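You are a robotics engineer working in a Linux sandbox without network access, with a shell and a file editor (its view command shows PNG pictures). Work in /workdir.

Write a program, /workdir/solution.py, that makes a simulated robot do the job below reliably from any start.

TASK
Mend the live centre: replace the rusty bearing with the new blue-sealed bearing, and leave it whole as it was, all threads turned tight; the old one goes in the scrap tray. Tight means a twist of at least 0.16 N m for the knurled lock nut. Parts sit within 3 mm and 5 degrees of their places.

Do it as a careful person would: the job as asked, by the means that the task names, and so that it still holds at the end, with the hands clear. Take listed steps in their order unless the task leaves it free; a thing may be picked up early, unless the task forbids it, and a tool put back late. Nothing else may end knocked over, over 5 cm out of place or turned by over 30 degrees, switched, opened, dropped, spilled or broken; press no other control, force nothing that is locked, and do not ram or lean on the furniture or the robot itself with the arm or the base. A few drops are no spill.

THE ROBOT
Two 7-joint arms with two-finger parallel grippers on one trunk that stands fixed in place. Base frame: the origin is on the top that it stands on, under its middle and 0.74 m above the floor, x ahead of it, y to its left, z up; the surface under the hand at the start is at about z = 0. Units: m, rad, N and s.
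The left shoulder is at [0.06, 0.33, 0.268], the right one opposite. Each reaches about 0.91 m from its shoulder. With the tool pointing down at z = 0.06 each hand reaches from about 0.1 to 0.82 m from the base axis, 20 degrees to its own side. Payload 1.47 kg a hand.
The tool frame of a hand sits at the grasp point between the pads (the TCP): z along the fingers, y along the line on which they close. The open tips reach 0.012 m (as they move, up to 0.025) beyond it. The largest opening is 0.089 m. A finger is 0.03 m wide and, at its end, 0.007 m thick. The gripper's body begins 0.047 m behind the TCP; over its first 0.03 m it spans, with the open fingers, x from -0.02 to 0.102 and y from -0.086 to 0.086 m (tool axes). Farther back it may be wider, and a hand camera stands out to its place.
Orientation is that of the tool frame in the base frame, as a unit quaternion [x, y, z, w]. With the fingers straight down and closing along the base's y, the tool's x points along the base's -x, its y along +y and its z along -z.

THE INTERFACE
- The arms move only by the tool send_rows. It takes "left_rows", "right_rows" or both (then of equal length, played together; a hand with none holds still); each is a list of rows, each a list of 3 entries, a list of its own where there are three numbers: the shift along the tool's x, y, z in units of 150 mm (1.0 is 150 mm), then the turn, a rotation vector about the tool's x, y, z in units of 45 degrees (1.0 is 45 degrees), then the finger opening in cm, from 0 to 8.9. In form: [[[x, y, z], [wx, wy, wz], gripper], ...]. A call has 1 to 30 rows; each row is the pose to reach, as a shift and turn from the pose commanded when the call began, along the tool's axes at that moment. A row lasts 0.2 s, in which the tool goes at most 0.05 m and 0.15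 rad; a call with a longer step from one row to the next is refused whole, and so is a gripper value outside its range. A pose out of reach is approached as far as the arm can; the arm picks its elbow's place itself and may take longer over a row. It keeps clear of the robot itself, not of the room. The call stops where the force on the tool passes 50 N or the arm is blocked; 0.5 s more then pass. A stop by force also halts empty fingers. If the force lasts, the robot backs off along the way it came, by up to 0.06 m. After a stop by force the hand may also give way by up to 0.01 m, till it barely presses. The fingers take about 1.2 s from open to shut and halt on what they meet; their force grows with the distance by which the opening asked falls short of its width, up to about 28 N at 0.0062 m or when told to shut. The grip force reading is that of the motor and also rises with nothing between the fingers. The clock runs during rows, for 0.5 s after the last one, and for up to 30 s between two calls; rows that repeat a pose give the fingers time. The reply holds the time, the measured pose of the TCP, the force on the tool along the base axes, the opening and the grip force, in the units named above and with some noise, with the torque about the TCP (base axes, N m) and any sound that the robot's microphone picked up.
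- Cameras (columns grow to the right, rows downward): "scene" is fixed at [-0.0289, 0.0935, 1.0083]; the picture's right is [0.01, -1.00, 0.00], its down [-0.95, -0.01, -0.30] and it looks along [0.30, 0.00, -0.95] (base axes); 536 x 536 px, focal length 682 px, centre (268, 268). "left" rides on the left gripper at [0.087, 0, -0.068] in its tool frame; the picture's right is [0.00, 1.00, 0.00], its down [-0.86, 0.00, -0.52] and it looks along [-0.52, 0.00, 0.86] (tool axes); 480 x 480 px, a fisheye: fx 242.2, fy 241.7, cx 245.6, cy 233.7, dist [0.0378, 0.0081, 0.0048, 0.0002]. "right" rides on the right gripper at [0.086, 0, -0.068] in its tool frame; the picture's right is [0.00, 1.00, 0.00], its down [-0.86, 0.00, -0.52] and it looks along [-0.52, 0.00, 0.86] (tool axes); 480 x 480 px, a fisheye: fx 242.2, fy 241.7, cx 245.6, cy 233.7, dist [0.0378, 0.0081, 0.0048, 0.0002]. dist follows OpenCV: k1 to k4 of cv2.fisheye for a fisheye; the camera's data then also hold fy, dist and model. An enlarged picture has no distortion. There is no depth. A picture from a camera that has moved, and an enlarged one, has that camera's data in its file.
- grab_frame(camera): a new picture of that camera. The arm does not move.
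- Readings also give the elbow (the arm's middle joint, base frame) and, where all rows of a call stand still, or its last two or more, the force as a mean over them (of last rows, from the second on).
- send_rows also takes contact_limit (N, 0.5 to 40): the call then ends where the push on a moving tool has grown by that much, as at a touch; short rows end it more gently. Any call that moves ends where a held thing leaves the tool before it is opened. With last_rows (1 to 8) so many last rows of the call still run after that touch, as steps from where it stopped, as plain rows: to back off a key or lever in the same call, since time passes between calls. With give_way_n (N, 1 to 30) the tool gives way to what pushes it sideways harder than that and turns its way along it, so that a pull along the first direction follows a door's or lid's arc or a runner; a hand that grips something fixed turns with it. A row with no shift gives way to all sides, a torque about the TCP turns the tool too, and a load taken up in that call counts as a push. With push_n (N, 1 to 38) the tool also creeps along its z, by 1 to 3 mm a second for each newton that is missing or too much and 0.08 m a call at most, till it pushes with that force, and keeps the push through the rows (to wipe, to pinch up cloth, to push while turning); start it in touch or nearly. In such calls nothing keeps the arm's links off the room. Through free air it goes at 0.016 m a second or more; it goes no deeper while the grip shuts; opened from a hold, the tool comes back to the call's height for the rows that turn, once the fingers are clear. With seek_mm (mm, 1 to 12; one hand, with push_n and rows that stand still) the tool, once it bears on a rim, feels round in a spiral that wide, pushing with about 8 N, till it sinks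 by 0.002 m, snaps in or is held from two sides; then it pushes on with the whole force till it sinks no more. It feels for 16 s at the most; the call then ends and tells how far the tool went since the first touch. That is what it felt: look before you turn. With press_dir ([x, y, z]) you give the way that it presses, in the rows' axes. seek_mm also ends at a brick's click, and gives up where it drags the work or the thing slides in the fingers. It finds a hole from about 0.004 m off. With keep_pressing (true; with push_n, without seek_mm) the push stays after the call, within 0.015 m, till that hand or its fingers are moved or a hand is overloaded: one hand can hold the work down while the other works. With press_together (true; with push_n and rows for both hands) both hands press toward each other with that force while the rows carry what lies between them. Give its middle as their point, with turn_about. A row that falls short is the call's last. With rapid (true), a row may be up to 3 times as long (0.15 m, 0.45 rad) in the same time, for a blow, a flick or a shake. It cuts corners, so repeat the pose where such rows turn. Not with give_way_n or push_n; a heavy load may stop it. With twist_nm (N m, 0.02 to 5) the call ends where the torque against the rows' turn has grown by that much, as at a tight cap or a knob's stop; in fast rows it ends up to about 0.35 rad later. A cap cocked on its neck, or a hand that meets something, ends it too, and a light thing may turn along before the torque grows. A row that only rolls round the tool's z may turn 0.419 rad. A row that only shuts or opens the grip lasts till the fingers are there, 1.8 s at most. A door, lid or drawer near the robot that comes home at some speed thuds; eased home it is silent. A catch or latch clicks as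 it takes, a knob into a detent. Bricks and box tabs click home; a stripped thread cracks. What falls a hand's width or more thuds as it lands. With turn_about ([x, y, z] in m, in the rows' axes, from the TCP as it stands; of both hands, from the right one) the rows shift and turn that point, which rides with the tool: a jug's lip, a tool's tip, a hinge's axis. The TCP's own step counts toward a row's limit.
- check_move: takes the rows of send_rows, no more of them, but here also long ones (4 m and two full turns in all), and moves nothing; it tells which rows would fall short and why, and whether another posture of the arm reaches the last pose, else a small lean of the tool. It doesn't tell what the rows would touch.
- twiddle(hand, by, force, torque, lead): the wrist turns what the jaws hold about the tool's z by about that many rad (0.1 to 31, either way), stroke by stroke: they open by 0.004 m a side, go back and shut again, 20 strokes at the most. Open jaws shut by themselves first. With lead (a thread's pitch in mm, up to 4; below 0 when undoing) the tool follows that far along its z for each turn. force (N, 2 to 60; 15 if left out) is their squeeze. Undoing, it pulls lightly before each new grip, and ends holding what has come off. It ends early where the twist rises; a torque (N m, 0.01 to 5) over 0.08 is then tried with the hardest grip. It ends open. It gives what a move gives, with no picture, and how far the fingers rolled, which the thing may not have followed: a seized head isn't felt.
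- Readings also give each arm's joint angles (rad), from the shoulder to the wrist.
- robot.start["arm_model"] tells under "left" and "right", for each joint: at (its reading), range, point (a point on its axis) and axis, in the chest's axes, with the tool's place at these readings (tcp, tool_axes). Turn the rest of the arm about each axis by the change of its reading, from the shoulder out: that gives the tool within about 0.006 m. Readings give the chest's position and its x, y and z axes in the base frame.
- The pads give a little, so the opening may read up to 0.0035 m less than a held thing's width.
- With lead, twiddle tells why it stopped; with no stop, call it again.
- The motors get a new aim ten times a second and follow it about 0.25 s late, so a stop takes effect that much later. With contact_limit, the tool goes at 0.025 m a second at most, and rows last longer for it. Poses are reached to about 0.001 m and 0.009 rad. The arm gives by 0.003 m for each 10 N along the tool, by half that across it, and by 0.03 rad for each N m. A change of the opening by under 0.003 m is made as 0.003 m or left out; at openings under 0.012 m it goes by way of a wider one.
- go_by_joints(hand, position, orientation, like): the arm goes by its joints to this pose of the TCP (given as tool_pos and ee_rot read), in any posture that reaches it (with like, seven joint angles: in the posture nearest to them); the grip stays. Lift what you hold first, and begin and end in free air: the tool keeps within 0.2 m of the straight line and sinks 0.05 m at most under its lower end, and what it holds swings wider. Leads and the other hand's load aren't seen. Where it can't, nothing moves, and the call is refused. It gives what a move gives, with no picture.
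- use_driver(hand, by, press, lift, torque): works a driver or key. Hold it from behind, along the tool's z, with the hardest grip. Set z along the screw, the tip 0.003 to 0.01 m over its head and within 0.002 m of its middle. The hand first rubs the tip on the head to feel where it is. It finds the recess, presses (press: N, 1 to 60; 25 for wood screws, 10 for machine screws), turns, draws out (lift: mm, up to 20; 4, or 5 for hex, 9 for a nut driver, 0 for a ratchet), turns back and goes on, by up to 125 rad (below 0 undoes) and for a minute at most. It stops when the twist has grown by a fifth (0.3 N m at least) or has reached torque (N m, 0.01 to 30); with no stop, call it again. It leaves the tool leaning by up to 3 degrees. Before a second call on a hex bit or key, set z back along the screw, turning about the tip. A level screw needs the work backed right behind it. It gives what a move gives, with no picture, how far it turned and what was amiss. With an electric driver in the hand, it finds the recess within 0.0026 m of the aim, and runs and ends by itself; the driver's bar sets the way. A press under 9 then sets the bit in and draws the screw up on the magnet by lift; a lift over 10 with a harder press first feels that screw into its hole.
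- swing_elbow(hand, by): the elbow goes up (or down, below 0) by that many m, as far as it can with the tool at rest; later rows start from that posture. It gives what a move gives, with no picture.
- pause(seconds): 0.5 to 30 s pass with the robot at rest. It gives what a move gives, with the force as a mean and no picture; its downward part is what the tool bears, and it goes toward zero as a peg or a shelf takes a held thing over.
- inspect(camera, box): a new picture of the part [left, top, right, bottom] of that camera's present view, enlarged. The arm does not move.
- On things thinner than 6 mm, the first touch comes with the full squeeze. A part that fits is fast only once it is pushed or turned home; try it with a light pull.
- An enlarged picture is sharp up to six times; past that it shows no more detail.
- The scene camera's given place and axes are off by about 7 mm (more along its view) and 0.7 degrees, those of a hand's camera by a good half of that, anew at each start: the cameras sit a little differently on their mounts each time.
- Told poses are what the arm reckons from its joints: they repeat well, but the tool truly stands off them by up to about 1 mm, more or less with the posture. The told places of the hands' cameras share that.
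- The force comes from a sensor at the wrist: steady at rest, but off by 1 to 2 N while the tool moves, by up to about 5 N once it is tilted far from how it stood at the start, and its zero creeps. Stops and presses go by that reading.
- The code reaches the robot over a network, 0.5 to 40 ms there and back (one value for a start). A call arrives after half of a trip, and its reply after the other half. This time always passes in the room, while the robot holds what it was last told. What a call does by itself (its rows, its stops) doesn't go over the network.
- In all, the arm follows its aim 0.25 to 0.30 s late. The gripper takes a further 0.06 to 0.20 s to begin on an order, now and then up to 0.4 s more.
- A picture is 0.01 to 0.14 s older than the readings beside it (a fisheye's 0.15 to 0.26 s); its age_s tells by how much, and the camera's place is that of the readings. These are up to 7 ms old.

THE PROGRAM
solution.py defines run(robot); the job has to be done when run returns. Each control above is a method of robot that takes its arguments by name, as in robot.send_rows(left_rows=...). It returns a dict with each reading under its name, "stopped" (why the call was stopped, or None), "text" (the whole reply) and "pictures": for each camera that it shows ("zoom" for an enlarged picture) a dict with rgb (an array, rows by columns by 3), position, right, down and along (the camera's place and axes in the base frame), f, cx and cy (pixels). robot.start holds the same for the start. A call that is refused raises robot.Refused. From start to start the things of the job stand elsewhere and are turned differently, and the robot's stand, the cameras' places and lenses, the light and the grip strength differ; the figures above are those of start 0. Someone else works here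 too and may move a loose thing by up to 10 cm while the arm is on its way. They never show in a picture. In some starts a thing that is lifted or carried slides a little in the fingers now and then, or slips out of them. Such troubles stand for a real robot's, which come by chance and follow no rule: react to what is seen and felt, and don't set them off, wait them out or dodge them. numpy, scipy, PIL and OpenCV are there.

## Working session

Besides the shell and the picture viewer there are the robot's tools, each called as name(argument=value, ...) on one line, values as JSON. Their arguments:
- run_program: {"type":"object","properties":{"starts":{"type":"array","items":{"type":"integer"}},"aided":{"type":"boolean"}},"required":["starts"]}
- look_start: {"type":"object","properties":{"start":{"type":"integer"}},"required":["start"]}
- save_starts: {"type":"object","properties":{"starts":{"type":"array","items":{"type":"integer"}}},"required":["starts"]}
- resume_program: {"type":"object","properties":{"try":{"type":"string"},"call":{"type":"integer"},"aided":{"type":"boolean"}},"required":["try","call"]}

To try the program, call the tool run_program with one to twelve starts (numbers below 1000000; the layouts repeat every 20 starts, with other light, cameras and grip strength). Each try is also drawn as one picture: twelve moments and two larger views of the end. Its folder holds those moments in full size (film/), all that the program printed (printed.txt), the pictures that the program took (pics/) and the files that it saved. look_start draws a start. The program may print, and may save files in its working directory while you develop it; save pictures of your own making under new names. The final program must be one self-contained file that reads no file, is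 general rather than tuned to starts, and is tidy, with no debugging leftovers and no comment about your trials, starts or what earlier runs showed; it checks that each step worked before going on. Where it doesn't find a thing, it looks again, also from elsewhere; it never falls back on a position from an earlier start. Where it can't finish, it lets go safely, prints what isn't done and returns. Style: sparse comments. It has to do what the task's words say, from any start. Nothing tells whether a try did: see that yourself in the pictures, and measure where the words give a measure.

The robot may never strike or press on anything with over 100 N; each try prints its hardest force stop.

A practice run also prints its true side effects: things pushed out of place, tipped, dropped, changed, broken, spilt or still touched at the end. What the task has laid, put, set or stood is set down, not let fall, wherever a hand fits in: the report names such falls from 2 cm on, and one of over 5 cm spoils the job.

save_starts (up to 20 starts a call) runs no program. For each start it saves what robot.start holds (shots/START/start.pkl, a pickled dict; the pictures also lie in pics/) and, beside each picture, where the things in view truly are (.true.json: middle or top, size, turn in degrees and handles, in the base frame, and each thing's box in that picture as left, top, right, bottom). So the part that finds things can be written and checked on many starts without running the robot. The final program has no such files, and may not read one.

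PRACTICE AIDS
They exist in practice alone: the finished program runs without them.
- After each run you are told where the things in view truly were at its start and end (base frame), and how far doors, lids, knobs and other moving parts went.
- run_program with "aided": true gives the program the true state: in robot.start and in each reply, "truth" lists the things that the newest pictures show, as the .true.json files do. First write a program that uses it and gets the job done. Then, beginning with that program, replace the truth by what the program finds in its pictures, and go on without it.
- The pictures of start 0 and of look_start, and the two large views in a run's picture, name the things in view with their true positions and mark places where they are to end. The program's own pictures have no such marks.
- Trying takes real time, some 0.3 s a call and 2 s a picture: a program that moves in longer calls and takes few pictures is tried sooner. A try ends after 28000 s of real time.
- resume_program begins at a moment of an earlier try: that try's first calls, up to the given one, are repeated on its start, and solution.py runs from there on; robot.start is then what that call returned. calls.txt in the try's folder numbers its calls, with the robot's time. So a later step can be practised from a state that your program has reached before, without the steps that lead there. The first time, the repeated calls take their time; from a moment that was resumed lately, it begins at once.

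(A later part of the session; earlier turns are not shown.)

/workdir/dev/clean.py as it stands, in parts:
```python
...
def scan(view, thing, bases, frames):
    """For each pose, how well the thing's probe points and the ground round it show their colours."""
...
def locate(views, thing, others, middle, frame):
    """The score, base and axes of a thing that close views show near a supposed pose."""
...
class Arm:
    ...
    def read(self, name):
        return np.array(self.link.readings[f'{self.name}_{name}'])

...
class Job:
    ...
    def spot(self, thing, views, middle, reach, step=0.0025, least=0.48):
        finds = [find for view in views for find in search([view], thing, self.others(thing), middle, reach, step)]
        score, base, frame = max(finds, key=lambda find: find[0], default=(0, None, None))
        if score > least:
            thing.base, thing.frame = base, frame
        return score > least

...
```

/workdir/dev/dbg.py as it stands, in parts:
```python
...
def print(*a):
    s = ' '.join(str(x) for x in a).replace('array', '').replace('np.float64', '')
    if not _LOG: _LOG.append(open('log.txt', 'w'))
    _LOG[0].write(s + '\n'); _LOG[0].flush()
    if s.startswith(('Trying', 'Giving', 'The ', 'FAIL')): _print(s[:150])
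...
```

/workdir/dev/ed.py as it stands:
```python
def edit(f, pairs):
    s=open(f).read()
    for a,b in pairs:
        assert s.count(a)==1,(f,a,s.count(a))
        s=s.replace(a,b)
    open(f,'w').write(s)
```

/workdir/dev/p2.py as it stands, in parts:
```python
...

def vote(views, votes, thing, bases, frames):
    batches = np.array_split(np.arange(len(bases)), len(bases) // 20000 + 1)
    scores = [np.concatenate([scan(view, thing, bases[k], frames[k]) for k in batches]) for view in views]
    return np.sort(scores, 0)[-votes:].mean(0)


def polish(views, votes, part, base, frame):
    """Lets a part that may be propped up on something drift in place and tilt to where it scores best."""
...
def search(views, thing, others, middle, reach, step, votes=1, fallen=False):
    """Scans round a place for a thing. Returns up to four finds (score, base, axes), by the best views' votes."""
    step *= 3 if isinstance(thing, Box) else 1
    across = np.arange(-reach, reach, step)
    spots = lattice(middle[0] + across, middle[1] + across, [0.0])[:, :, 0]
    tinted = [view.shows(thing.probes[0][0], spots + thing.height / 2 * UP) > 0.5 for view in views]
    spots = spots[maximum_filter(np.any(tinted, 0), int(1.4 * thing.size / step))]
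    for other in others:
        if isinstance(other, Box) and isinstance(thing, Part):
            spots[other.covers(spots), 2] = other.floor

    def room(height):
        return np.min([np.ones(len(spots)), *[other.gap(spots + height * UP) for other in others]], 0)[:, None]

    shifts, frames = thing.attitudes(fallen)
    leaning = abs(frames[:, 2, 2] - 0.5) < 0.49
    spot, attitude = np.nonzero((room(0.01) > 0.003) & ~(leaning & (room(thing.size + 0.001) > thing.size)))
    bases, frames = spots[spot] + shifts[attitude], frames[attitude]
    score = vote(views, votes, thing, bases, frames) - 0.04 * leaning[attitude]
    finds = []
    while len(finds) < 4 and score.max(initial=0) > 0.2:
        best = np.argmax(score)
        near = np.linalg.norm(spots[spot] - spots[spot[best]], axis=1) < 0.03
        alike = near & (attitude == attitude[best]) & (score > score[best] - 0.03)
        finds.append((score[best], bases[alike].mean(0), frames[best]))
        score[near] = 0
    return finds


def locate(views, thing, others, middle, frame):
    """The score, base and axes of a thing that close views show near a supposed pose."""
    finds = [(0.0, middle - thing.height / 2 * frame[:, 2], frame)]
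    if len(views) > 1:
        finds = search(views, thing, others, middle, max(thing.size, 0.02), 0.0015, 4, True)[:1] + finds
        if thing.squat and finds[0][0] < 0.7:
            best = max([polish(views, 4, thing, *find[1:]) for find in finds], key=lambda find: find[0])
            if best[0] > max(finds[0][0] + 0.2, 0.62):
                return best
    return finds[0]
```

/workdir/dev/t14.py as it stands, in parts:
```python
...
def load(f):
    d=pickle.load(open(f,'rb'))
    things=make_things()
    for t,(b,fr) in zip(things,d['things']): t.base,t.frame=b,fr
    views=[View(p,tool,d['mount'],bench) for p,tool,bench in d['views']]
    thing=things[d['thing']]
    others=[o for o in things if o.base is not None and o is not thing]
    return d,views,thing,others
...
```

View /workdir/runs/031_start174/room.png

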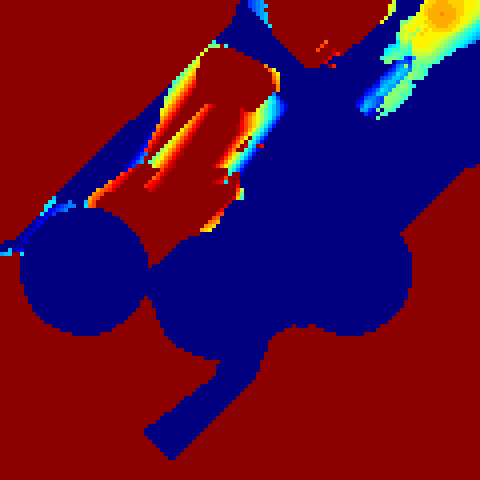

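```bash
cd /workdir; head -30 runs/031_start174/log.txt | cut -c1-250; python3 - <<'E'
import pickle
d=pickle.load(open('runs/031_start174/state_166.pkl','rb'))
print(d['model']['left']['range']); print({k:v for k,v in d['readings'].items() if k.startswith('left')})
E
cat dev/t23.py
```

```text
   spot plate True 
   spot scrap tray True est [ 0.3537 -0.2713  0.    ] true [0.354, -0.269, 0.014] tilt 0 z [0.0, 0.028] @0 err [-0.3 -2.3  0. ]
   spot blue bearing True est [0.0375 0.145  0.    ] true [0.044, 0.141, 0.006] tilt 0 z [0.0, 0.012] @0 err [-6.5  4.   0. ]
      #1 5.7 go_b p=[0.4122, 0.1403, 0.4802] yaw=23 tilt=0.2 F=[0.0, 0.0, 0.1] Tz=0.000 w=0.0887  
   hover left [0.4124 0.1406 0.48  ] strain 0.00 q [ 0.466 -0.14   0.024  1.457  0.002  1.822  0.887]
      #3 9.1 go_b p=[0.1167, -0.2017, 0.3401] yaw=-100 tilt=0.2 F=[0.1, 0.1, 0.1] Tz=0.010 w=0.0887  
      #6 11.7 go_b p=[0.2402, -0.1687, 0.3397] yaw=-50 tilt=0.1 F=[-0.3, -0.2, -0.1] Tz=0.000 w=0.0887  
      #9 13.7 go_b p=[0.2941, -0.0536, 0.3397] yaw=0 tilt=0.1 F=[-0.1, -0.1, 0.2] Tz=0.010 w=0.0887  
   spot plate True 
   spot scrap tray True est [ 0.3575 -0.2675  0.    ] true [0.354, -0.269, 0.014] tilt 0 z [0.0, 0.028] @14 err [3.5 1.5 0. ]
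   spot blue bearing False est [0.0375 0.145  0.    ] true [0.044, 0.141, 0.006] tilt 0 z [0.0, 0.012] @14 err [-6.5  4.   0. ]
      #12 19.3 go_b p=[0.1408, -0.0528, 0.3293] yaw=-144 tilt=0.4 F=[0.2, 0.1, -0.1] Tz=0.020 w=0.0887  
      #13 20.6 go_b p=[0.1415, -0.0525, 0.1701] yaw=-144 tilt=0.1 F=[0.0, 0.5, 0.4] Tz=0.000 w=0.0887  
   share 0.81
   mount 0.8078064282184251 [-0.0019  0.0007  0.0031  0.0017  0.0078  0.0038] [ 0.1419 -0.0565  0.    ]
   spot scrap tray True est [ 0.3506 -0.2677  0.    ] true [0.354, -0.269, 0.014] tilt 0 z [0.0, 0.028] @21 err [-3.4  1.3  0. ]
   spot blue bearing False est [0.0375 0.145  0.    ] true [0.044, 0.141, 0.006] tilt 0 z [0.0, 0.012] @21 err [-6.5  4.   0. ]
   calibrated right None [-0.0019  0.0007  0.0031  0.0017  0.0078  0.0038] est [ 0.1419 -0.0565  0.032 ] true [0.141, -0.057, 0.076] tilt 0 z [0.032, 0.121] @21 err [0.9 0.5 0.5] walls [(([-0.71,  0.71,  0.  ]), (0.54)), (([ 0.71, -0.71, -0.  ]), (1.
>> put_by cone head t=21 #15
>> pull_off cone head t=21 #15
      #16 23.4 send1 p=[0.1415, -0.0525, 0.17] yaw=-144 tilt=0.1 F=[-0.1, 0.4, 0.2] Tz=0.000 w=0.0680  
      #17 24.3 go_b p=[0.1415, -0.0525, 0.2006] yaw=-144 tilt=0.1 F=[-0.3, 0.4, 0.0] Tz=0.000 w=0.0680  
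      #18 25.3 go_b p=[0.1415, -0.0562, 0.1999] yaw=-158 tilt=0.2 F=[-0.2, 0.1, 0.3] Tz=0.010 w=0.0680  
      #19 26.2 go_b p=[0.1421, -0.057, 0.162] yaw=-158 tilt=0.1 F=[0.2, 0.4, 0.3] Tz=0.030 w=0.0680  
   hover right [ 0.1419 -0.0565  0.162 ] strain 3.38 q [ 1.274 -0.574  0.005  2.758  0.002  0.96  -2.255]
      #21 32.1 send27 p=[0.1421, -0.0563, 0.0818] yaw=-158 tilt=0.1 F=[0.3, 0.3, 0.1] Tz=0.000 w=0.0680 {'contact_limit': 5} 
      #22 34.2 send2 p=[0.1418, -0.0563, 0.0816] yaw=-158 tilt=0.1 F=[0.3, -0.3, 0.6] Tz=0.020 w=0.0520  
      #23 38.1 send17 p=[0.1416, -0.0564, 0.1617] yaw=-158 tilt=0.1 F=[0.0, 0.0, -6.1] Tz=0.010 w=0.0520  
>> park cone head t=38 #23
      #24 39.6 go_b p=[0.1414, -0.0566, 0.2498] yaw=-158 tilt=0.1 F=[0.1, 0.2, -5.8] Tz=0.000 w=0.0520  
[[-3.05433, 3.05433], [-2.02458, 2.05949], [-3.05433, 3.05433], [-0.05236, 3.15905], [-3.05433, 3.05433], [-1.65806, 3.10669], [-3.05433, 3.05433]]
{'left_tool_pos': [0.4122, 0.1402, 0.48], 'left_ee_rot': [0.981, 0.195, 0.002, 0.0], 'left_wrist_force': [-0.1, -0.1, -0.1], 'left_ft_torque': [0.0, 0.0, 0.0], 'left_grip_width': 0.0887, 'left_grasp_force': 0.2, 'left_joint angles': [0.464, -0.14, 0.026, 1.457, 0.002, 1.822, 0.885], 'left_elbow': [0.069, 0.324, 0.565], 'left_mean force': [0.0, -0.02, -0.22]}
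import sys,os,pickle
sys.path.insert(0,'/workdir'); os.chdir('/tmp')
exec(open('/workdir/dev/clean.py').read())
np.set_printoptions(precision=2, suppress=True, linewidth=250)
class Stop(Exception): pass
def blame(self,joints):
    arm=self.arm
    middles,radii=arm.spheres(joints,arm.opening)
    obs={'other':self.other.gap(middles),**{'solid%d'%k:distance(middles,s) for k,s in enumerate(self.room.solids)},
         **{'wall%d'%k:o-middles@w for k,(w,o) in enumerate(self.room.walls)}}
    return ' '.join('%s:%.0f'%(k,1000*(v-radii).min()) for k,v in obs.items() if (v-radii).min()<0.01)
def hover(self, places, rots, lift, opening, extra=0.0, spare=()):
    arm=self.arm
    joints = arm.posture(places, rots)
    a=self.strain(joints, opening, spare)
    cost = 2*a + extra + 0.1 * np.nan_to_num(abs(joints - arm.read('joint angles')).max(-1))
    k=np.argmin(cost)
    print(S,'idle',arm.name,'from',arm.pos,'to',places[k],'cost %.1f (%.1f %.1f)'%(cost[k],a[k],extra[k]),joints[k],blame(self,joints[k]),'plate',J.plate.base[:2],'walls',[round(float(o-w@arm.shoulder),2) for w,o in self.room.walls])
    if len(sys.argv)==2:
        for p in np.unique(places.round(3),axis=0):
            m=np.nonzero(abs(places-p).max(1)<0.002)[0]; k=m[np.argmin(cost[m])]
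            print('   ',p,'cost %.1f (%.1f %.1f)'%(cost[k],a[k],extra[k]),blame(self,joints[k]))
    raise Stop
Pilot.hover=hover
for S in sys.argv[1:]:
    class R:
        start=pickle.load(open('/workdir/shots/%s/start.pkl'%S,'rb'))
        Refused=Exception
    J=Job(R())
    try: J.survey()
    except Stop: pass
    except AttributeError: print(S,'plate not seen at first')
```

```bash
cd /workdir; grep -n "search\|examine\|>> \|Trying\|Giving" runs/031_start138/log.txt | cut -c1-330 | tail -50; grep -n "search\|examine\|>> \|Trying\|Giving\|hunt ends" runs/031_start125/log.txt | cut -c1-280 | tail -70
```

```text
495:   examine blue bearing False [0.232  0.2118 0.035 ]  
504:   search blue bearing 6 views 0.021840329667841555 0.5s [('0.30', ([0.2981, 0.215 , 0.035 ]), ([1., 0., 0.])), ('0.22', ([0.3079, 0.1887, 0.021 ]), ([-0.92,  0.38,  0.  ])), ('0.22', ([0.2717, 0.2279, 0.0224]), ([0.71, 0.71, 0.  ]))]
505:   examine blue bearing False [0.29   0.2098 0.02  ]  
512:   search blue bearing 6 views 0.021840329667841555 0.3s [('0.23', ([0.2447, 0.0906, 0.006 ]), ([0., 0., 1.]))]
513:   examine blue bearing False [0.2413 0.0854 0.0216]  
522:   search blue bearing 6 views 0.021840329667841555 0.6s [('0.29', ([0.2911, 0.2107, 0.02  ]), ([0., 0., 1.])), ('0.22', ([0.3085, 0.1886, 0.021 ]), ([-0.92,  0.38,  0.  ]))]
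523:   examine blue bearing False [0.292  0.2078 0.035 ]  
530:   search blue bearing 6 views 0.021840329667841555 0.5s [('0.22', ([0.249 , 0.0967, 0.0248]), ([1., 0., 0.])), ('0.21', ([0.2162, 0.1242, 0.0238]), ([0.92, 0.38, 0.  ])), ('0.20', ([0.2258, 0.0891, 0.006 ]), ([0., 0., 1.]))]
531:   examine blue bearing False [0.236  0.1092 0.035 ]  
538:   search blue bearing 6 views 0.021840329667841555 0.4s [('0.24', ([0.2293, 0.1126, 0.035 ]), ([0., 1., 0.])), ('0.20', ([0.2491, 0.0937, 0.021 ]), ([1., 0., 0.]))]
539:   examine blue bearing False [0.2286 0.0954 0.021 ]  
549:   search blue bearing 5 views 0.55 1.2s [('0.32', ([0.2212, 0.1242, 0.035 ]), ([1., 0., 0.])), ('0.30', ([0.3092, 0.1584, 0.021 ]), ([1., 0., 0.])), ('0.30', ([0.2212, 0.143 , 0.035 ]), ([1., 0., 0.])), ('0.28', ([0.3012, 0.201 , 0.035 ]), ([0.92, 0.38, 0.  ]))]
550:   search blue bearing 5 views 0.18 0.1s []
556:   search blue bearing 5 views 0.021840329667841555 0.4s [('0.21', ([0.2081, 0.1309, 0.006 ]), ([0., 0., 1.])), ('0.20', ([0.2294, 0.1069, 0.035 ]), ([0.38, 0.92, 0.  ]))]
557:   examine blue bearing False [0.2212 0.1242 0.035 ]  
565:   search blue bearing 5 views 0.021840329667841555 0.5s [('0.24', ([0.2985, 0.1378, 0.035 ]), ([-0.38,  0.92,  0.  ])), ('0.21', ([0.306, 0.176, 0.023]), ([0., 1., 0.]))]
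566:   examine blue bearing False [0.3092 0.1584 0.021 ]  
570:   search blue bearing 3 views 0.55 0.8s [('0.28', ([0.2108, 0.1314, 0.021 ]), ([1., 0., 0.])), ('0.28', ([0.2948, 0.107 , 0.035 ]), ([-0.38,  0.92,  0.  ])), ('0.28', ([0.2988, 0.141 , 0.035 ]), ([1., 0., 0.])), ('0.27', ([0.2348, 0.201 , 0.0356]), ([-0.84,  0.35,  0.41]))]
571:   search blue bearing 3 views 0.18 0.3s []
577:   search blue bearing 5 views 0.55 1.0s [('0.36', ([0.2508, 0.1066, 0.035 ]), ([0.38, 0.92, 0.  ])), ('0.35', ([0.2908, 0.1026, 0.035 ]), ([0., 1., 0.])), ('0.31', ([0.2238, 0.1986, 0.035 ]), ([1., 0., 0.])), ('0.30', ([0.2473, 0.2306, 0.021 ]), ([1., 0., 0.]))]
578:   search blue bearing 5 views 0.18 0.1s []
585:   search blue bearing 6 views 0.021840329667841555 0.5s [('0.22', ([0.271 , 0.0963, 0.0268]), ([-0.71,  0.71,  0.  ])), ('0.22', ([0.2387, 0.0964, 0.0245]), ([0.71, 0.71, 0.  ]))]
586:   examine blue bearing False [0.2508 0.1066 0.035 ]  
592:   search blue bearing 5 views 0.021840329667841555 0.4s [('0.28', ([0.2899, 0.1145, 0.035 ]), ([0., 1., 0.])), ('0.21', ([0.2732, 0.0916, 0.021 ]), ([-0.71,  0.71,  0.  ]))]
593:   examine blue bearing False [0.2908 0.1026 0.035 ]  
599:   search blue bearing 5 views 0.021840329667841555 0.4s [('0.28', ([0.2328, 0.2107, 0.035 ]), ([-0.92,  0.38,  0.  ])), ('0.21', ([0.2121, 0.1796, 0.021 ]), ([-0.92,  0.38,  0.  ]))]
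600:   examine blue bearing False [0.2238 0.1986 0.035 ]  
607:   search blue bearing 6 views 0.021840329667841555 0.3s [('0.32', ([0.2307, 0.2088, 0.035 ]), ([-0.92,  0.38,  0.  ])), ('0.25', ([0.2627, 0.223 , 0.0268]), ([-0.92,  0.38,  0.  ]))]
608:   examine blue bearing False [0.2473 0.2306 0.021 ]  
614:   search blue bearing 5 views 0.021840329667841555 0.4s [('0.21', ([0.2145, 0.1353, 0.0222]), ([0.71, 0.71, 0.  ]))]
615:   examine blue bearing False [0.2212 0.143  0.035 ]  
621:   search blue bearing 5 views 0.021840329667841555 0.3s [('0.23', ([0.2082, 0.1325, 0.006 ]), ([0., 0., 1.])), ('0.21', ([0.2314, 0.1114, 0.035 ]), ([0.71, 0.71, 0.  ]))]
622:   examine blue bearing False [0.2108 0.1314 0.021 ]  
631:   search blue bearing 6 views 0.021840329667841555 0.4s [('0.28', ([0.2964, 0.2142, 0.035 ]), ([0.92, 0.38, 0.  ])), ('0.21', ([0.3092, 0.1836, 0.021 ]), ([-0.71,  0.71,  0.  ]))]
632:   examine blue bearing False [0.3012 0.201  0.035 ]  
640:   search blue bearing 5 views 0.021840329667841555 0.5s [('0.26', ([0.2982, 0.1301, 0.035 ]), ([-0.71,  0.71,  0.  ]))]
641:   examine blue bearing False [0.2988 0.141  0.035 ]  
650:   search blue bearing 4 views 0.55 0.4s [('0.41', ([0.2212, 0.2146, 0.035 ]), ([1., 0., 0.])), ('0.38', ([0.2212, 0.1786, 0.035 ]), ([1., 0., 0.])), ('0.28', ([0.2545, 0.1813, 0.035 ]), ([-0.38,  0.92,  0.  ])), ('0.27', ([0.2892, 0.2266, 0.0216]), ([0.91, 0.  , 0.41]))]
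651:   search blue bearing 4 views 0.18 0.0s []
657:   search blue bearing 5 views 0.021840329667841555 0.3s [('0.30', ([0.2321, 0.2125, 0.035 ]), ([-0.92,  0.38,  0.  ])), ('0.24', ([0.2154, 0.1933, 0.0257]), ([-0.92,  0.38,  0.  ]))]
658:   examine blue bearing False [0.2212 0.2146 0.035 ]  
664:   search blue bearing 5 views 0.021840329667841555 0.4s [('0.27', ([0.2294, 0.2003, 0.035 ]), ([1., 0., 0.])), ('0.21', ([0.2093, 0.1709, 0.006 ]), ([0., 0., 1.]))]
665:   examine blue bearing False [0.2212 0.1786 0.035 ]  
672:   search blue bearing 6 views 0.021840329667841555 0.5s [('0.22', ([0.2727, 0.1754, 0.035 ]), ([1., 0., 0.]))]
673:   examine blue bearing False [0.2545 0.1813 0.035 ]  
680:   search blue bearing 6 views 0.021840329667841555 0.4s [('0.31', ([0.2974, 0.2175, 0.035 ]), ([1., 0., 0.])), ('0.22', ([0.269 , 0.2243, 0.0248]), ([1., 0., 0.]))]
681:   examine blue bearing False [0.2892 0.2266 0.0216]  
687:   search blue bearing 5 views 0.021840329667841555 0.2s [('0.23', ([0.2777, 0.0931, 0.021 ]), ([-0.38,  0.92,  0.  ]))]
688:   examine blue bearing False [0.2793 0.0834 0.021 ]  
689:Giving up: the blue bearing is not to be found. Not done: fit the blue bearing; fit the spacer; fit the red bearing; fit the lock nut; fit the cone head.
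41:>> put_by lock nut t=57 #44
42:>> unscrew  t=57 #44
98:>> park lock nut t=172 #97
101:Trying again: the lock nut has slipped out.
102:>> recover lock nut t=176 #98
111:>> hunt lock nut t=185 #105
120:   search lock nut 4 views 0.55 6.3s [('0.59', ([ 0.0962, -0.0262,  0.0148]), ([0., 1., 0.])), ('0.50', ([0.0182, 0.0478, 0.0148]), ([0., 1., 0.])), ('0.42', ([0.0802, 0.0018, 0.0148]), ([-0.92,  0.38,  0.  ])), ('0.42', ([0.0362, 0.0198, 0.0148]), ([0.92, 0.38, 0.  ]))]
121:   search lock nut 4 views 0.18 0.7s [('0.57', ([ 0.0982, -0.0242,  0.0148]), ([0.71, 0.71, 0.  ])), ('0.35', ([0.0862, 0.0038, 0.0148]), ([1., 0., 0.])), ('0.31', ([0.0422, 0.0098, 0.0148]), ([1., 0., 0.])), ('0.30', ([0.0142, 0.0518, 0.0148]), ([0., 1., 0.]))]
129:   search lock nut 5 views 0.02 0.1s [('0.64', ([ 0.0957, -0.0252,  0.0148]), ([0.92, 0.38, 0.  ]))]
136:   search lock nut 9 views 0.02 0.3s [('0.86', ([ 0.0975, -0.0257,  0.0148]), ([0.71, 0.71, 0.  ]))]
137:   examine lock nut True [ 0.0962 -0.0262  0.0148] est [ 0.0929 -0.0303  0.0148] true [0.095, -0.024, 0.015] tilt 90 z [-0.003, 0.033] @236 err [ 2.5 -1.7 -0.2] [0.7071 0.7071 0.    ]
138:The hunt ends: lock nut at [ 0.097 -0.026  0.015] tilt 90 true ([0.095, -0.024, 0.015], 90)
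139:>> put_by lock nut t=236 #152
140:>> pick_up lock nut t=236 #152
148:>> park lock nut t=250 #159
152:Trying again: the lock nut has slipped out.
153:>> recover lock nut t=253 #161
162:>> hunt lock nut t=263 #168
170:   search lock nut 5 views 0.55 9.2s [('0.94', ([0.1906, 0.0477, 0.0288]), ([0.92, 0.38, 0.  ])), ('0.39', ([0.2626, 0.2097, 0.0162]), ([-0.91,  0.  ,  0.41])), ('0.34', ([0.0479, 0.0197, 0.0148]), ([1., 0., 0.])), ('0.33', ([-0.0274,  0.0347,  0.0148]), ([-0.71,  0.71,  0.  
171:   search lock nut 5 views 0.18 0.7s [('0.74', ([0.1886, 0.0497, 0.0288]), ([0.71, 0.71, 0.  ]))]
178:   search lock nut 5 views 0.02 0.3s [('0.45', ([0.1916, 0.0513, 0.0205]), ([0., 0., 1.]))]
179:   examine lock nut True [0.1906 0.0477 0.0288] est [0.1932 0.0526 0.0169] true [0.19, 0.051, 0.021] tilt 0 z [0.014, 0.027] @297 err [0.8 1.2 1.9] [-0.3557 -0.072   0.9318]
180:The hunt ends: lock nut at [0.191 0.052 0.023] tilt 21 true ([0.19, 0.051, 0.021], 0)
181:>> put_by lock nut t=297 #201
182:>> pick_up lock nut t=297 #201
188:Trying again: the fingers met something on the way to the lock nut.
189:>> recover lock nut t=305 #206
197:>> hunt lock nut t=314 #212
205:   search lock nut 5 views 0.55 7.2s [('0.90', ([0.1872, 0.0486, 0.0288]), ([0.71, 0.71, 0.  ])), ('0.35', ([0.0138, 0.036 , 0.0148]), ([0.38, 0.92, 0.  ])), ('0.34', ([0.0565, 0.0133, 0.0148]), ([0.71, 0.71, 0.  ])), ('0.33', ([0.0872, 0.0026, 0.0148]), ([1., 0., 0.]))]
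206:   search lock nut 5 views 0.18 0.6s [('0.72', ([0.1892, 0.0486, 0.0288]), ([0.71, 0.71, 0.  ])), ('0.29', ([0.2312, 0.0766, 0.0148]), ([0., 1., 0.])), ('0.23', ([ 0.2652, -0.0054,  0.0162]), ([-0.91,  0.  ,  0.41]))]
212:   search lock nut 5 views 0.02 0.3s [('0.48', ([0.1902, 0.0506, 0.0205]), ([0., 0., 1.]))]
213:   examine lock nut True [0.1872 0.0486 0.0288] est [0.1929 0.0524 0.0175] true [0.19, 0.051, 0.021] tilt 0 z [0.014, 0.027] @346 err [0.7 1.  2.6] [-0.3312 -0.0605  0.9416]
214:The hunt ends: lock nut at [0.191 0.052 0.024] tilt 20 true ([0.19, 0.051, 0.021], 0)
215:>> put_by lock nut t=346 #244
216:>> pick_up lock nut t=346 #244
222:Trying again: the fingers met something on the way to the lock nut.
223:>> recover lock nut t=353 #249
231:>> hunt lock nut t=362 #255
239:   search lock nut 5 views 0.55 9.9s [('0.92', ([0.1869, 0.0464, 0.0288]), ([0.71, 0.71, 0.  ])), ('0.36', ([0.0169, 0.0344, 0.0148]), ([0.38, 0.92, 0.  ])), ('0.35', ([0.0615, 0.0158, 0.0148]), ([0.92, 0.38, 0.  ])), ('0.32', ([0.0529, 0.0584, 0.0148]), ([0., 1., 0.]))]
240:   search lock nut 5 views 0.18 0.7s [('0.87', ([0.1889, 0.0484, 0.0288]), ([0.71, 0.71, 0.  ])), ('0.29', ([0.0889, 0.0024, 0.0148]), ([1., 0., 0.])), ('0.29', ([0.0549, 0.0084, 0.0148]), ([0., 1., 0.])), ('0.28', ([0.0569, 0.0564, 0.0148]), ([1., 0., 0.]))]
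246:   search lock nut 5 views 0.02 0.3s [('0.46', ([0.1894, 0.0504, 0.0205]), ([0., 0., 1.]))]
247:   examine lock nut True [0.1869 0.0464 0.0288] est [0.1931 0.0527 0.0165] true [0.19, 0.051, 0.021] tilt 0 z [0.014, 0.027] @397 err [0.8 1.1 1.6] [-0.3488 -0.0963  0.9322]
248:The hunt ends: lock nut at [0.191 0.052 0.023] tilt 21 true ([0.19, 0.051, 0.021], 0)
249:>> put_by lock nut t=397 #287
250:>> pick_up lock nut t=397 #287
256:Trying again: the fingers met something on the way to the lock nut.
257:>> recover lock nut t=405 #292
265:>> hunt lock nut t=414 #298
273:   search lock nut 5 views 0.55 9.5s [('0.91', ([0.1871, 0.0467, 0.0288]), ([0.71, 0.71, 0.  ])), ('0.36', ([0.0171, 0.0347, 0.0148]), ([0.38, 0.92, 0.  ])), ('0.35', ([0.0591, 0.0127, 0.0148]), ([0.92, 0.38, 0.  ])), ('0.32', ([ 0.0871, -0.0373,  0.0148]), ([1., 0., 0.]))]
274:   search lock nut 5 views 0.18 0.7s [('0.76', ([0.1891, 0.0487, 0.0288]), ([0.71, 0.71, 0.  ])), ('0.24', ([0.2311, 0.0767, 0.0148]), ([0., 1., 0.])), ('0.21', ([ 0.2651, -0.0053,  0.0162]), ([-0.91,  0.  ,  0.41])), ('0.20', ([0.0719, 0.0087, 0.0148]), ([0., 1., 0.]))]
280:   search lock nut 5 views 0.02 0.3s [('0.44', ([0.1911, 0.0507, 0.0205]), ([0., 0., 1.]))]
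290:   search lock nut 10 views 0.02 0.6s [('0.69', ([0.1899, 0.0504, 0.0288]), ([0., 1., 0.]))]
291:   examine lock nut True [0.1871 0.0467 0.0288] est [0.1899 0.0439 0.0288] true [0.19, 0.051, 0.021] tilt 0 z [0.014, 0.027] @466 err [-0.1 -0.6  7.8] [0. 1. 0.]
292:The hunt ends: lock nut at [0.19  0.05  0.029] tilt 90 true ([0.19, 0.051, 0.021], 0)
293:>> put_by lock nut t=466 #349
294:>> pick_up lock nut t=466 #349
302:>> park lock nut t=481 #356
308:Trying again: the lock nut has slipped out.
309:>> recover lock nut t=485 #359
317:>> hunt lock nut t=493 #365
323:   search lock nut 5 views 0.55 9.3s [('0.70', ([0.3979, 0.0423, 0.0065]), ([0., 0., 1.])), ('0.32', ([-0.0981,  0.0183,  0.0148]), ([-0.38,  0.92,  0.  ])), ('0.32', ([0.0486, 0.0223, 0.0148]), ([1., 0., 0.])), ('0.32', ([0.0439, 0.0623, 0.0148]), ([0., 1., 0.]))]
324:   search lock nut 5 views 0.18 0.7s [('0.48', ([0.3899, 0.0363, 0.0148]), ([0.38, 0.92, 0.  ]))]
331:   search lock nut 3 views 0.02 0.2s [('0.73', ([0.3983, 0.043 , 0.0065]), ([0., 0., 1.]))]
336:   search lock nut 7 views 0.02 0.3s [('0.77', ([0.3985, 0.0433, 0.0065]), ([0., 0., 1.]))]
337:   examine lock nut True [0.3979 0.0423 0.0065] est [0.3985 0.0433 0.    ] true [0.398, 0.045, 0.007] tilt 180 z [0.0, 0.013] @540 err [ 0.5 -1.7 -0.5] [0. 0. 1.]
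338:The hunt ends: lock nut at [0.399 0.043 0.006] tilt 0 true ([0.398, 0.045, 0.007], 180)
339:>> put_by lock nut t=540 #404
340:>> pick_up lock nut t=540 #404
353:Trying again: the fingers have not closed on the lock nut as they should.
354:Giving up: the lock nut could not be handled. Not done: take off the lock nut; take off the red bearing; take off the spacer; put the rusty bearing in the scrap tray; fit the blue bearing; fit the spacer; fit the red bearing; fit the lock nut; fit the cone head.
```

```bash
cd /workdir; cat dev/t14.py; cat dev/t20.py; ls runs/031_start125/*.pkl runs/031_start138/search*.pkl | head -60 | tr '\n' ' '; python3 dev/t14.py 031_start125 201
```

```text
import pickle, glob, sys, time, re, numpy as np
exec(open('/workdir/dev/p1.py').read()+open('/workdir/dev/p2.py').read())
np.set_printoptions(precision=3, suppress=True, linewidth=200)
def load(f):
    d=pickle.load(open(f,'rb'))
    things=make_things()
    for t,(b,fr) in zip(things,d['things']): t.base,t.frame=b,fr
    views=[View(p,tool,d['mount'],bench) for p,tool,bench in d['views']]
    thing=things[d['thing']]
    others=[o for o in things if o.base is not None and o is not thing]
    return d,views,thing,others
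def sheet(files,out,S=400):
    rows=[]
    for f in files:
        d,views,thing,others=load(f)
        finds=search(views,thing,others,*d['args'])
        if 'P' in sys.argv[1]: finds=[polish(views,4,thing,d['args'][0]-thing.height/2*UP,np.eye(3))]
        if 'U' in sys.argv[1]: finds=[(0,d['args'][0]-thing.height/2*UP,np.eye(3))]
        print(f,thing.name,[('%.2f'%s,b+thing.height/2*fr[:,2],fr[:,2]) for s,b,fr in finds])
        row=[]
        for v in views[:4]:
            im=v.picture['rgb'][...,::-1].copy()
            k=S/im.shape[0]; im=cv2.resize(im,(S,S))
            if finds:
                s,b,fr=finds[0]
                B,F=thing.facing(b[None],fr[None],v.eye)
                txt=[]
                for (c,p),col in zip(thing.toppled if thing.toppled and fr[2,2]<-0.25 else thing.probes,[(0,255,255),(255,0,255),(0,255,0),(255,255,255)]):
                    P=B[0]+p@F[0].T
                    txt.append('%.2f'%v.shows(c,P).mean())
                    for u in v.project(P): cv2.circle(im,tuple((u*k).astype(int).tolist()),1,col,-1)
                P=thing.outskirts(B,F,v)[0]; txt.append('%.2f'%v.shows(thing.ground,P).mean())
                for u in v.project(P): cv2.circle(im,tuple((u*k).astype(int).tolist()),1,(0,0,255),-1)
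                cv2.putText(im,' '.join(txt),(3,14),0,0.45,(255,255,255),1)
            row.append(im)
        row+= [np.zeros((S,S,3),np.uint8)]*(4-len(row))
        rows.append(np.hstack(row))
    cv2.imwrite(out,np.vstack(rows))
if __name__=='__main__':
    sheet(['/workdir/runs/%s/search_%s.pkl'%(sys.argv[1].strip('PU'),k) for k in sys.argv[2:]],'/workdir/dev/o.png')
import sys
A=sys.argv[:]
exec(open('/workdir/dev/t14.py').read().split("if __name__")[0])
d,views,thing,others=load('/workdir/runs/%s/search_%s.pkl'%(A[1],A[2]))
c=np.array(eval(A[3])); R=float(A[4]) if len(A)>4 else 0.05
finds=search(views,thing,others,c,0.012,0.002,d['args'][3],True); print([(round(s,2),b+thing.height/2*f[:,2],f[:,2]) for s,b,f in finds])
row=[]
for v in views:
    u=v.project(c); h=int(max(12,v.picture['f']*R/np.linalg.norm(c-v.eye)))
    im=cv2.copyMakeBorder(v.picture['rgb'][...,::-1],400,400,400,400,0); x,y=int(u[0])+400-h,int(u[1])+400-h
    if x<0 or y<0 or x+2*h>im.shape[1] or y+2*h>im.shape[0]: continue
    im=cv2.resize(im[y:y+2*h,x:x+2*h],(400,400),interpolation=cv2.INTER_CUBIC); k=200/h
    if finds:
        s,b,fr=finds[0]; B,F=thing.facing(b[None],fr[None],v.eye); txt=[]
        for (cc,p),col in zip(thing.toppled if thing.toppled and fr[2,2]<-0.25 else thing.probes,[(0,255,255),(255,0,255),(0,255,0),(255,255,255)]):
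            P=B[0]+p@F[0].T; txt.append('%.2f'%v.shows(cc,P).mean())
            for w in v.project(P): cv2.circle(im,tuple(((w+400-[x,y])*k).astype(int).tolist()),2,col,-1)
        P=thing.outskirts(B,F,v)[0]; txt.append('%.2f'%v.shows(thing.ground,P).mean())
        for w in v.project(P): cv2.circle(im,tuple(((w+400-[x,y])*k).astype(int).tolist()),2,(0,0,255),-1)
        cv2.putText(im,' '.join(txt),(3,14),0,0.5,(255,255,255),1)
    row.append(im)
row+=[np.zeros((400,400,3),np.uint8)]*(-len(row)%3)
cv2.imwrite('/workdir/dev/o.png',np.vstack([np.hstack(row[i:i+3]) for i in range(0,len(row),3)]))
runs/031_start125/search_121.pkl runs/031_start125/search_138.pkl runs/031_start125/search_152.pkl runs/031_start125/search_185.pkl runs/031_start125/search_201.pkl runs/031_start125/search_229.pkl runs/031_start125/search_244.pkl runs/031_start125/search_272.pkl runs/031_start125/search_287.pkl runs/031_start125/search_315.pkl runs/031_start125/search_330.pkl runs/031_start125/search_349.pkl runs/031_start125/search_380.pkl runs/031_start125/search_392.pkl runs/031_start125/search_404.pkl runs/031_start125/state_152.pkl runs/031_start125/state_159.pkl runs/031_start125/state_201.pkl runs/031_start125/state_244.pkl runs/031_start125/state_287.pkl runs/031_start125/state_31.pkl runs/031_start125/state_349.pkl runs/031_start125/state_356.pkl runs/031_start125/state_37.pkl runs/031_start125/state_404.pkl runs/031_start125/state_44.pkl runs/031_start125/state_97.pkl runs/031_start138/search_135.pkl runs/031_start138/search_150.pkl runs/031_start138/search_215.pkl runs/031_start138/search_232.pkl runs/031_start138/search_261.pkl runs/031_start138/search_267.pkl runs/031_start138/search_276.pkl runs/031_start138/search_303.pkl runs/031_start138/search_315.pkl runs/031_start138/search_324.pkl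 runs/031_start138/search_352.pkl runs/031_start138/search_366.pkl runs/031_start138/search_428.pkl runs/031_start138/search_443.pkl runs/031_start138/search_474.pkl runs/031_start138/search_480.pkl runs/031_start138/search_488.pkl runs/031_start138/search_506.pkl runs/031_start138/search_521.pkl runs/031_start138/search_536.pkl runs/031_start138/search_556.pkl runs/031_start138/search_574.pkl runs/031_start138/search_594.pkl runs/031_start138/search_612.pkl runs/031_start138/search_630.pkl runs/031_start138/search_649.pkl runs/031_start138/search_664.pkl runs/031_start138/search_681.pkl runs/031_start138/search_690.pkl runs/031_start138/search_705.pkl runs/031_start138/search_723.pkl runs/031_start138/search_738.pkl runs/031_start138/search_753.pkl /workdir/runs/031_start125/search_201.pkl lock nut [('0.45', array([0.192, 0.051, 0.021]), array([0., 0., 1.]))]
```

View /workdir/dev/o.png

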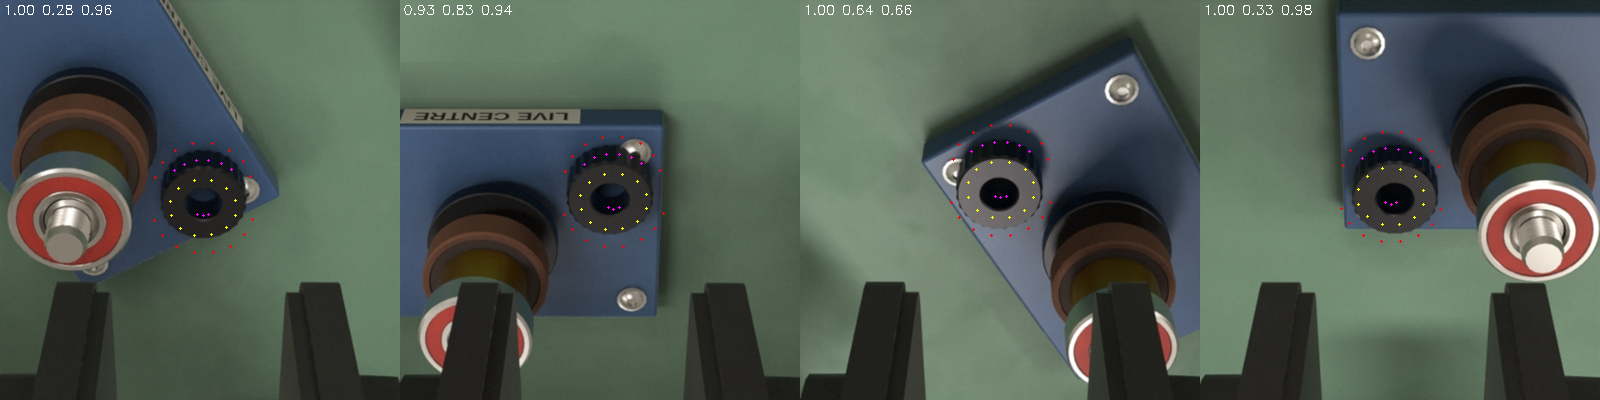

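```bash
cd /workdir; cat > dev/t26.py <<'E'
import sys; A=sys.argv[:]; sys.argv.append('x')
exec(open('/workdir/dev/t14.py').read().split("if __name__")[0])
want=A[2].split(',') if len(A)>2 else None
if len(A)>3: exec(A[3])
T,F=[],[]
for f in sorted(glob.glob('/workdir/runs/%s/search_*.pkl'%A[1]),key=lambda f:(f.split('search_')[0],int(f.split('_')[-1][:-4]))):
    d=pickle.load(open(f,'rb'))
    t=d.get('truth')
    if d['args'][1]>0.1 or not t or (want and str(d['thing']) not in want): continue
    d,views,thing,others=load(f)
    s,b,fr=locate(views,thing,others,d['args'][0],np.eye(3))
    mid=b+thing.height/2*fr[:,2]; tilt=np.degrees(np.arccos(np.clip(fr[2,2],-1,1)))
    tt=t['tilt'] if not thing.squat else min(t['tilt'],180-t['tilt'])
    err=np.linalg.norm(mid-t['centre'])
    there=np.linalg.norm((t['centre']-d['args'][0])[:2])<max(0.02,thing.size)+0.004
    ok=err<0.006 and abs(tilt-tt)<15
    if there: T.append((s,ok))
    else: F.append(s)
    if (there and (not ok or s<0.55)) or (not there and s>0.38):
        print(f[14:-4],thing.name,len(views),'THERE' if there else 'false','%.2f'%s,mid,'%.0f'%tilt,'T',t['centre'],t['tilt'],'err %.1f'%(1000*err))
T=np.array(T); print('true',len(T),'right',int(T[:,1].sum()),'median %.2f'%np.median(T[:,0]),'false',len(F),'max',np.sort(F)[-4:])
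E
time python3 dev/t26.py '0*' 4
```

```text
031_start121/search_135 lock nut 5 THERE 0.89 [0.252 0.091 0.016] 66 T [0.253, 0.091, 0.014] 47 err 2.3
031_start121/search_529 lock nut 3 THERE 0.86 [0.277 0.113 0.022] 15 T [0.276, 0.116, 0.021] 0 err 3.0
031_start125/search_201 lock nut 5 THERE 0.72 [0.191 0.052 0.023] 20 T [0.19, 0.051, 0.021] 0 err 1.9
031_start125/search_244 lock nut 5 THERE 0.72 [0.191 0.052 0.024] 20 T [0.19, 0.051, 0.021] 0 err 2.9
031_start125/search_287 lock nut 5 THERE 0.73 [0.191 0.052 0.024] 19 T [0.19, 0.051, 0.021] 0 err 3.1
031_start125/search_330 lock nut 5 THERE 0.67 [0.192 0.052 0.024] 21 T [0.19, 0.051, 0.021] 0 err 3.8
031_start125/search_349 lock nut 10 THERE 0.69 [0.19  0.05  0.029] 90 T [0.19, 0.051, 0.021] 0 err 7.8
true 34 right 27 median 0.87 false 0 max []
real	0m12.366s
user	0m11.300s
sys	0m0.925s
```

```bash
cd /workdir; time python3 dev/t26.py '0*' 5,6,7,8
```

```text
017_start8/search_339 red bearing 6 false 0.94 [ 0.161 -0.067  0.015] 40 T [0.177, 0.158, 0.006] 0 err 226.2
017_start8/search_568 blue bearing 4 false 0.63 [ 0.218 -0.132  0.027] 17 T [0.163, 0.048, 0.006] 0 err 189.0
017_start8/search_623 blue bearing 4 false 0.63 [ 0.218 -0.132  0.027] 14 T [0.163, 0.048, 0.006] 0 err 189.1
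023_start65/search_382 rusty bearing 4 THERE 0.71 [ 0.225 -0.366  0.021] 90 T [0.224, -0.367, 0.014] 169 err 7.2
023_start65/search_417 rusty bearing 4 THERE 0.71 [ 0.222 -0.367  0.006] 0 T [0.224, -0.369, 0.014] 169 err 8.3
023_start65/search_452 rusty bearing 4 THERE 0.72 [ 0.224 -0.364  0.021] 90 T [0.223, -0.366, 0.014] 169 err 7.3
023_start65/search_487 rusty bearing 4 THERE 0.72 [ 0.224 -0.366  0.021] 90 T [0.224, -0.367, 0.014] 169 err 7.0
023_start74/search_285 red bearing 4 false 1.00 [-0.154 -0.201  0.005] 0 T [0.141, -0.057, 0.072] 0 err 335.2
024_start84/search_255 spacer 4 THERE 0.38 [0.244 0.125 0.023] 0 T [0.243, 0.124, 0.023] 0 err 0.8
024_start85/search_260 red bearing 6 false 1.00 [ 0.235 -0.09   0.005] 0 T [0.21, 0.01, 0.072] 0 err 122.6
031_start128/search_403 rusty bearing 4 false 1.00 [ 0.244 -0.261  0.006] 0 T [0.21, -0.09, 0.042] 0 err 178.3
031_start138/search_488 blue bearing 4 THERE 0.45 [ 0.041 -0.107  0.021] 90 T [0.044, -0.107, 0.021] 90 err 2.9
true 67 right 63 median 0.96 false 62 max [0.944 0.999 1.    1.   ]
real	1m5.514s
user	1m5.310s
sys	0m0.364s
```

```bash
cd /workdir; python3 - <<'E'
exec(open('dev/ed.py').read())
edit('dev/p2.py',[
("""def vote(views, votes, thing, bases, frames):
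    batches = np.array_split(np.arange(len(bases)), len(bases) // 20000 + 1)
    scores = [np.concatenate([scan(view, thing, bases[k], frames[k]) for k in batches]) for view in views]
    return np.sort(scores, 0)[-votes:].mean(0)
""","""def vote(views, votes, thing, bases, frames):
    return np.sort([scan(view, thing, bases, frames) for view in views], 0)[-votes:].mean(0)
"""),
("""    bases, frames = spots[spot] + shifts[attitude], frames[attitude]
    score = vote(views, votes, thing, bases, frames) - 0.04 * leaning[attitude]
    finds = []
    while len(finds) < 4 and score.max(initial=0) > 0.2:
        best = np.argmax(score)
        near = np.linalg.norm(spots[spot] - spots[spot[best]], axis=1) < 0.03
        alike = near & (attitude == attitude[best]) & (score > score[best] - 0.03)
        finds.append((score[best], bases[alike].mean(0), frames[best]))
        score[near] = 0
""","""    batches = zip(*[np.array_split(index, len(spot) // 20000 + 1) for index in (spot, attitude)])
    score = np.concatenate([vote(views, votes, thing, spots[at] + shifts[how], frames[how]) - 0.04 * leaning[how]
                            for at, how in batches])
    finds = []
    while len(finds) < 4 and score.max(initial=0) > 0.2:
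        best = np.argmax(score)
        near = (np.linalg.norm(spots - spots[spot[best]], axis=1) < 0.03)[spot]
        alike = near & (attitude == attitude[best]) & (score > score[best] - 0.03)
        finds.append((score[best], spots[spot[alike]].mean(0) + shifts[attitude[best]], frames[attitude[best]]))
        score[near] = 0
"""),
("""        finds = search(views, thing, others, middle, max(thing.size, 0.02), 0.0015, 4, True)[:1] + finds
        if thing.squat and finds[0][0] < 0.7:
            best = max([polish(views, 4, thing, *find[1:]) for find in finds], key=lambda find: find[0])
""","""        votes = np.clip(len(views) - 1, 2, 4)
        finds = search(views, thing, others, middle, max(thing.size, 0.02), 0.0015, votes, True)[:1] + finds
        if thing.squat and finds[0][0] < 0.7:
            best = max([polish(views, votes, thing, *find[1:]) for find in finds], key=lambda find: find[0])
"""),
])
E
python3 dev/t26.py '0*' 4 "
_mk=make_things
def make_things():
    T=_mk(); n=T[4]; n.probes[1]=('dark',n.probes[1][1]); return T
"; python3 dev/t26.py '0*' 3,5,6,7,8
```

```text
true 34 right 34 median 0.92 false 0 max []
017_start8/search_339 red bearing 6 false 0.94 [ 0.161 -0.067  0.015] 40 T [0.177, 0.158, 0.006] 0 err 226.2
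017_start8/search_407 blue bearing 4 false 0.65 [ 0.218 -0.131  0.027] 14 T [0.163, 0.048, 0.006] 0 err 188.7
017_start8/search_452 blue bearing 4 false 0.67 [ 0.218 -0.132  0.027] 17 T [0.163, 0.048, 0.006] 0 err 189.2
017_start8/search_511 blue bearing 4 false 0.63 [ 0.218 -0.131  0.027] 14 T [0.163, 0.048, 0.006] 0 err 188.9
017_start8/search_525 blue bearing 4 false 0.70 [ 0.218 -0.132  0.028] 22 T [0.163, 0.048, 0.006] 0 err 188.9
017_start8/search_568 blue bearing 4 false 0.64 [ 0.218 -0.132  0.026] 14 T [0.163, 0.048, 0.006] 0 err 189.1
017_start8/search_623 blue bearing 4 false 0.67 [ 0.218 -0.132  0.027] 11 T [0.163, 0.048, 0.006] 0 err 189.2
017_start8/search_682 blue bearing 4 false 0.64 [ 0.218 -0.131  0.026] 15 T [0.163, 0.048, 0.006] 0 err 188.6
017_start8/search_700 blue bearing 4 false 0.65 [ 0.218 -0.132  0.028] 19 T [0.163, 0.048, 0.006] 0 err 189.6
017_start8/search_787 cone head 3 THERE 0.86 [0.287 0.085 0.026] 90 T [0.283, 0.086, 0.044] 0 err 18.6
017_start8/search_800 cone head 3 THERE 0.97 [0.286 0.087 0.026] 90 T [0.283, 0.086, 0.044] 0 err 18.2
017_start8/search_1011 cone head 4 THERE 0.70 [0.289 0.084 0.026] 90 T [0.283, 0.086, 0.044] 0 err 19.2
017_start8/search_1023 cone head 4 THERE 0.93 [0.286 0.087 0.026] 90 T [0.283, 0.086, 0.044] 0 err 18.3
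017_start8/search_1066 cone head 4 THERE 0.62 [0.289 0.083 0.026] 90 T [0.283, 0.086, 0.044] 0 err 19.4
017_start8/search_1078 cone head 4 THERE 0.89 [0.286 0.086 0.026] 90 T [0.283, 0.086, 0.044] 0 err 18.2
017_start8/search_1103 cone head 4 THERE 0.91 [0.287 0.087 0.026] 90 T [0.283, 0.086, 0.044] 0 err 18.4
023_start65/search_382 rusty bearing 4 THERE 0.83 [ 0.225 -0.365  0.021] 90 T [0.224, -0.367, 0.014] 169 err 7.5
023_start65/search_417 rusty bearing 4 THERE 0.83 [ 0.225 -0.367  0.021] 90 T [0.224, -0.369, 0.014] 169 err 7.5
023_start65/search_452 rusty bearing 4 THERE 0.84 [ 0.224 -0.364  0.021] 90 T [0.223, -0.366, 0.014] 169 err 7.3
023_start65/search_487 rusty bearing 4 THERE 0.84 [ 0.224 -0.366  0.021] 90 T [0.224, -0.367, 0.014] 169 err 7.0
023_start74/search_285 red bearing 4 false 1.00 [-0.154 -0.2    0.005] 0 T [0.141, -0.057, 0.072] 0 err 335.1
024_start84/search_255 spacer 4 THERE 0.71 [0.244 0.126 0.021] 18 T [0.243, 0.124, 0.023] 0 err 3.2
024_start85/search_260 red bearing 6 false 1.00 [ 0.235 -0.09   0.005] 0 T [0.21, 0.01, 0.072] 0 err 122.6
031_start128/search_403 rusty bearing 4 false 1.00 [ 0.244 -0.261  0.006] 0 T [0.21, -0.09, 0.042] 0 err 178.3
true 86 right 74 median 0.95 false 83 max [0.944 1.    1.    1.   ]
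```

```bash
cd /workdir; python3 dev/t14.py 017_start8 525 800; cp dev/o.png dev/o1.png; python3 dev/t14.py 023_start65 382 417; python3 - <<'E'
import cv2,numpy as np
a=cv2.imread('/workdir/dev/o1.png'); b=cv2.imread('/workdir/dev/o.png')
cv2.imwrite('/workdir/dev/o.png',np.vstack([a,b[:400]]))
E
```

```text
/workdir/runs/017_start8/search_525.pkl blue bearing [('0.22', array([ 0.215, -0.148,  0.033]), array([1., 0., 0.]))]
/workdir/runs/017_start8/search_800.pkl cone head [('0.53', array([0.309, 0.109, 0.026]), array([-0.707, -0.707,  0.   ]))]
/workdir/runs/023_start65/search_382.pkl rusty bearing [('0.72', array([ 0.225, -0.366,  0.021]), array([0., 1., 0.]))]
/workdir/runs/023_start65/search_417.pkl rusty bearing [('0.70', array([ 0.221, -0.367,  0.006]), array([0., 0., 1.]))]
```

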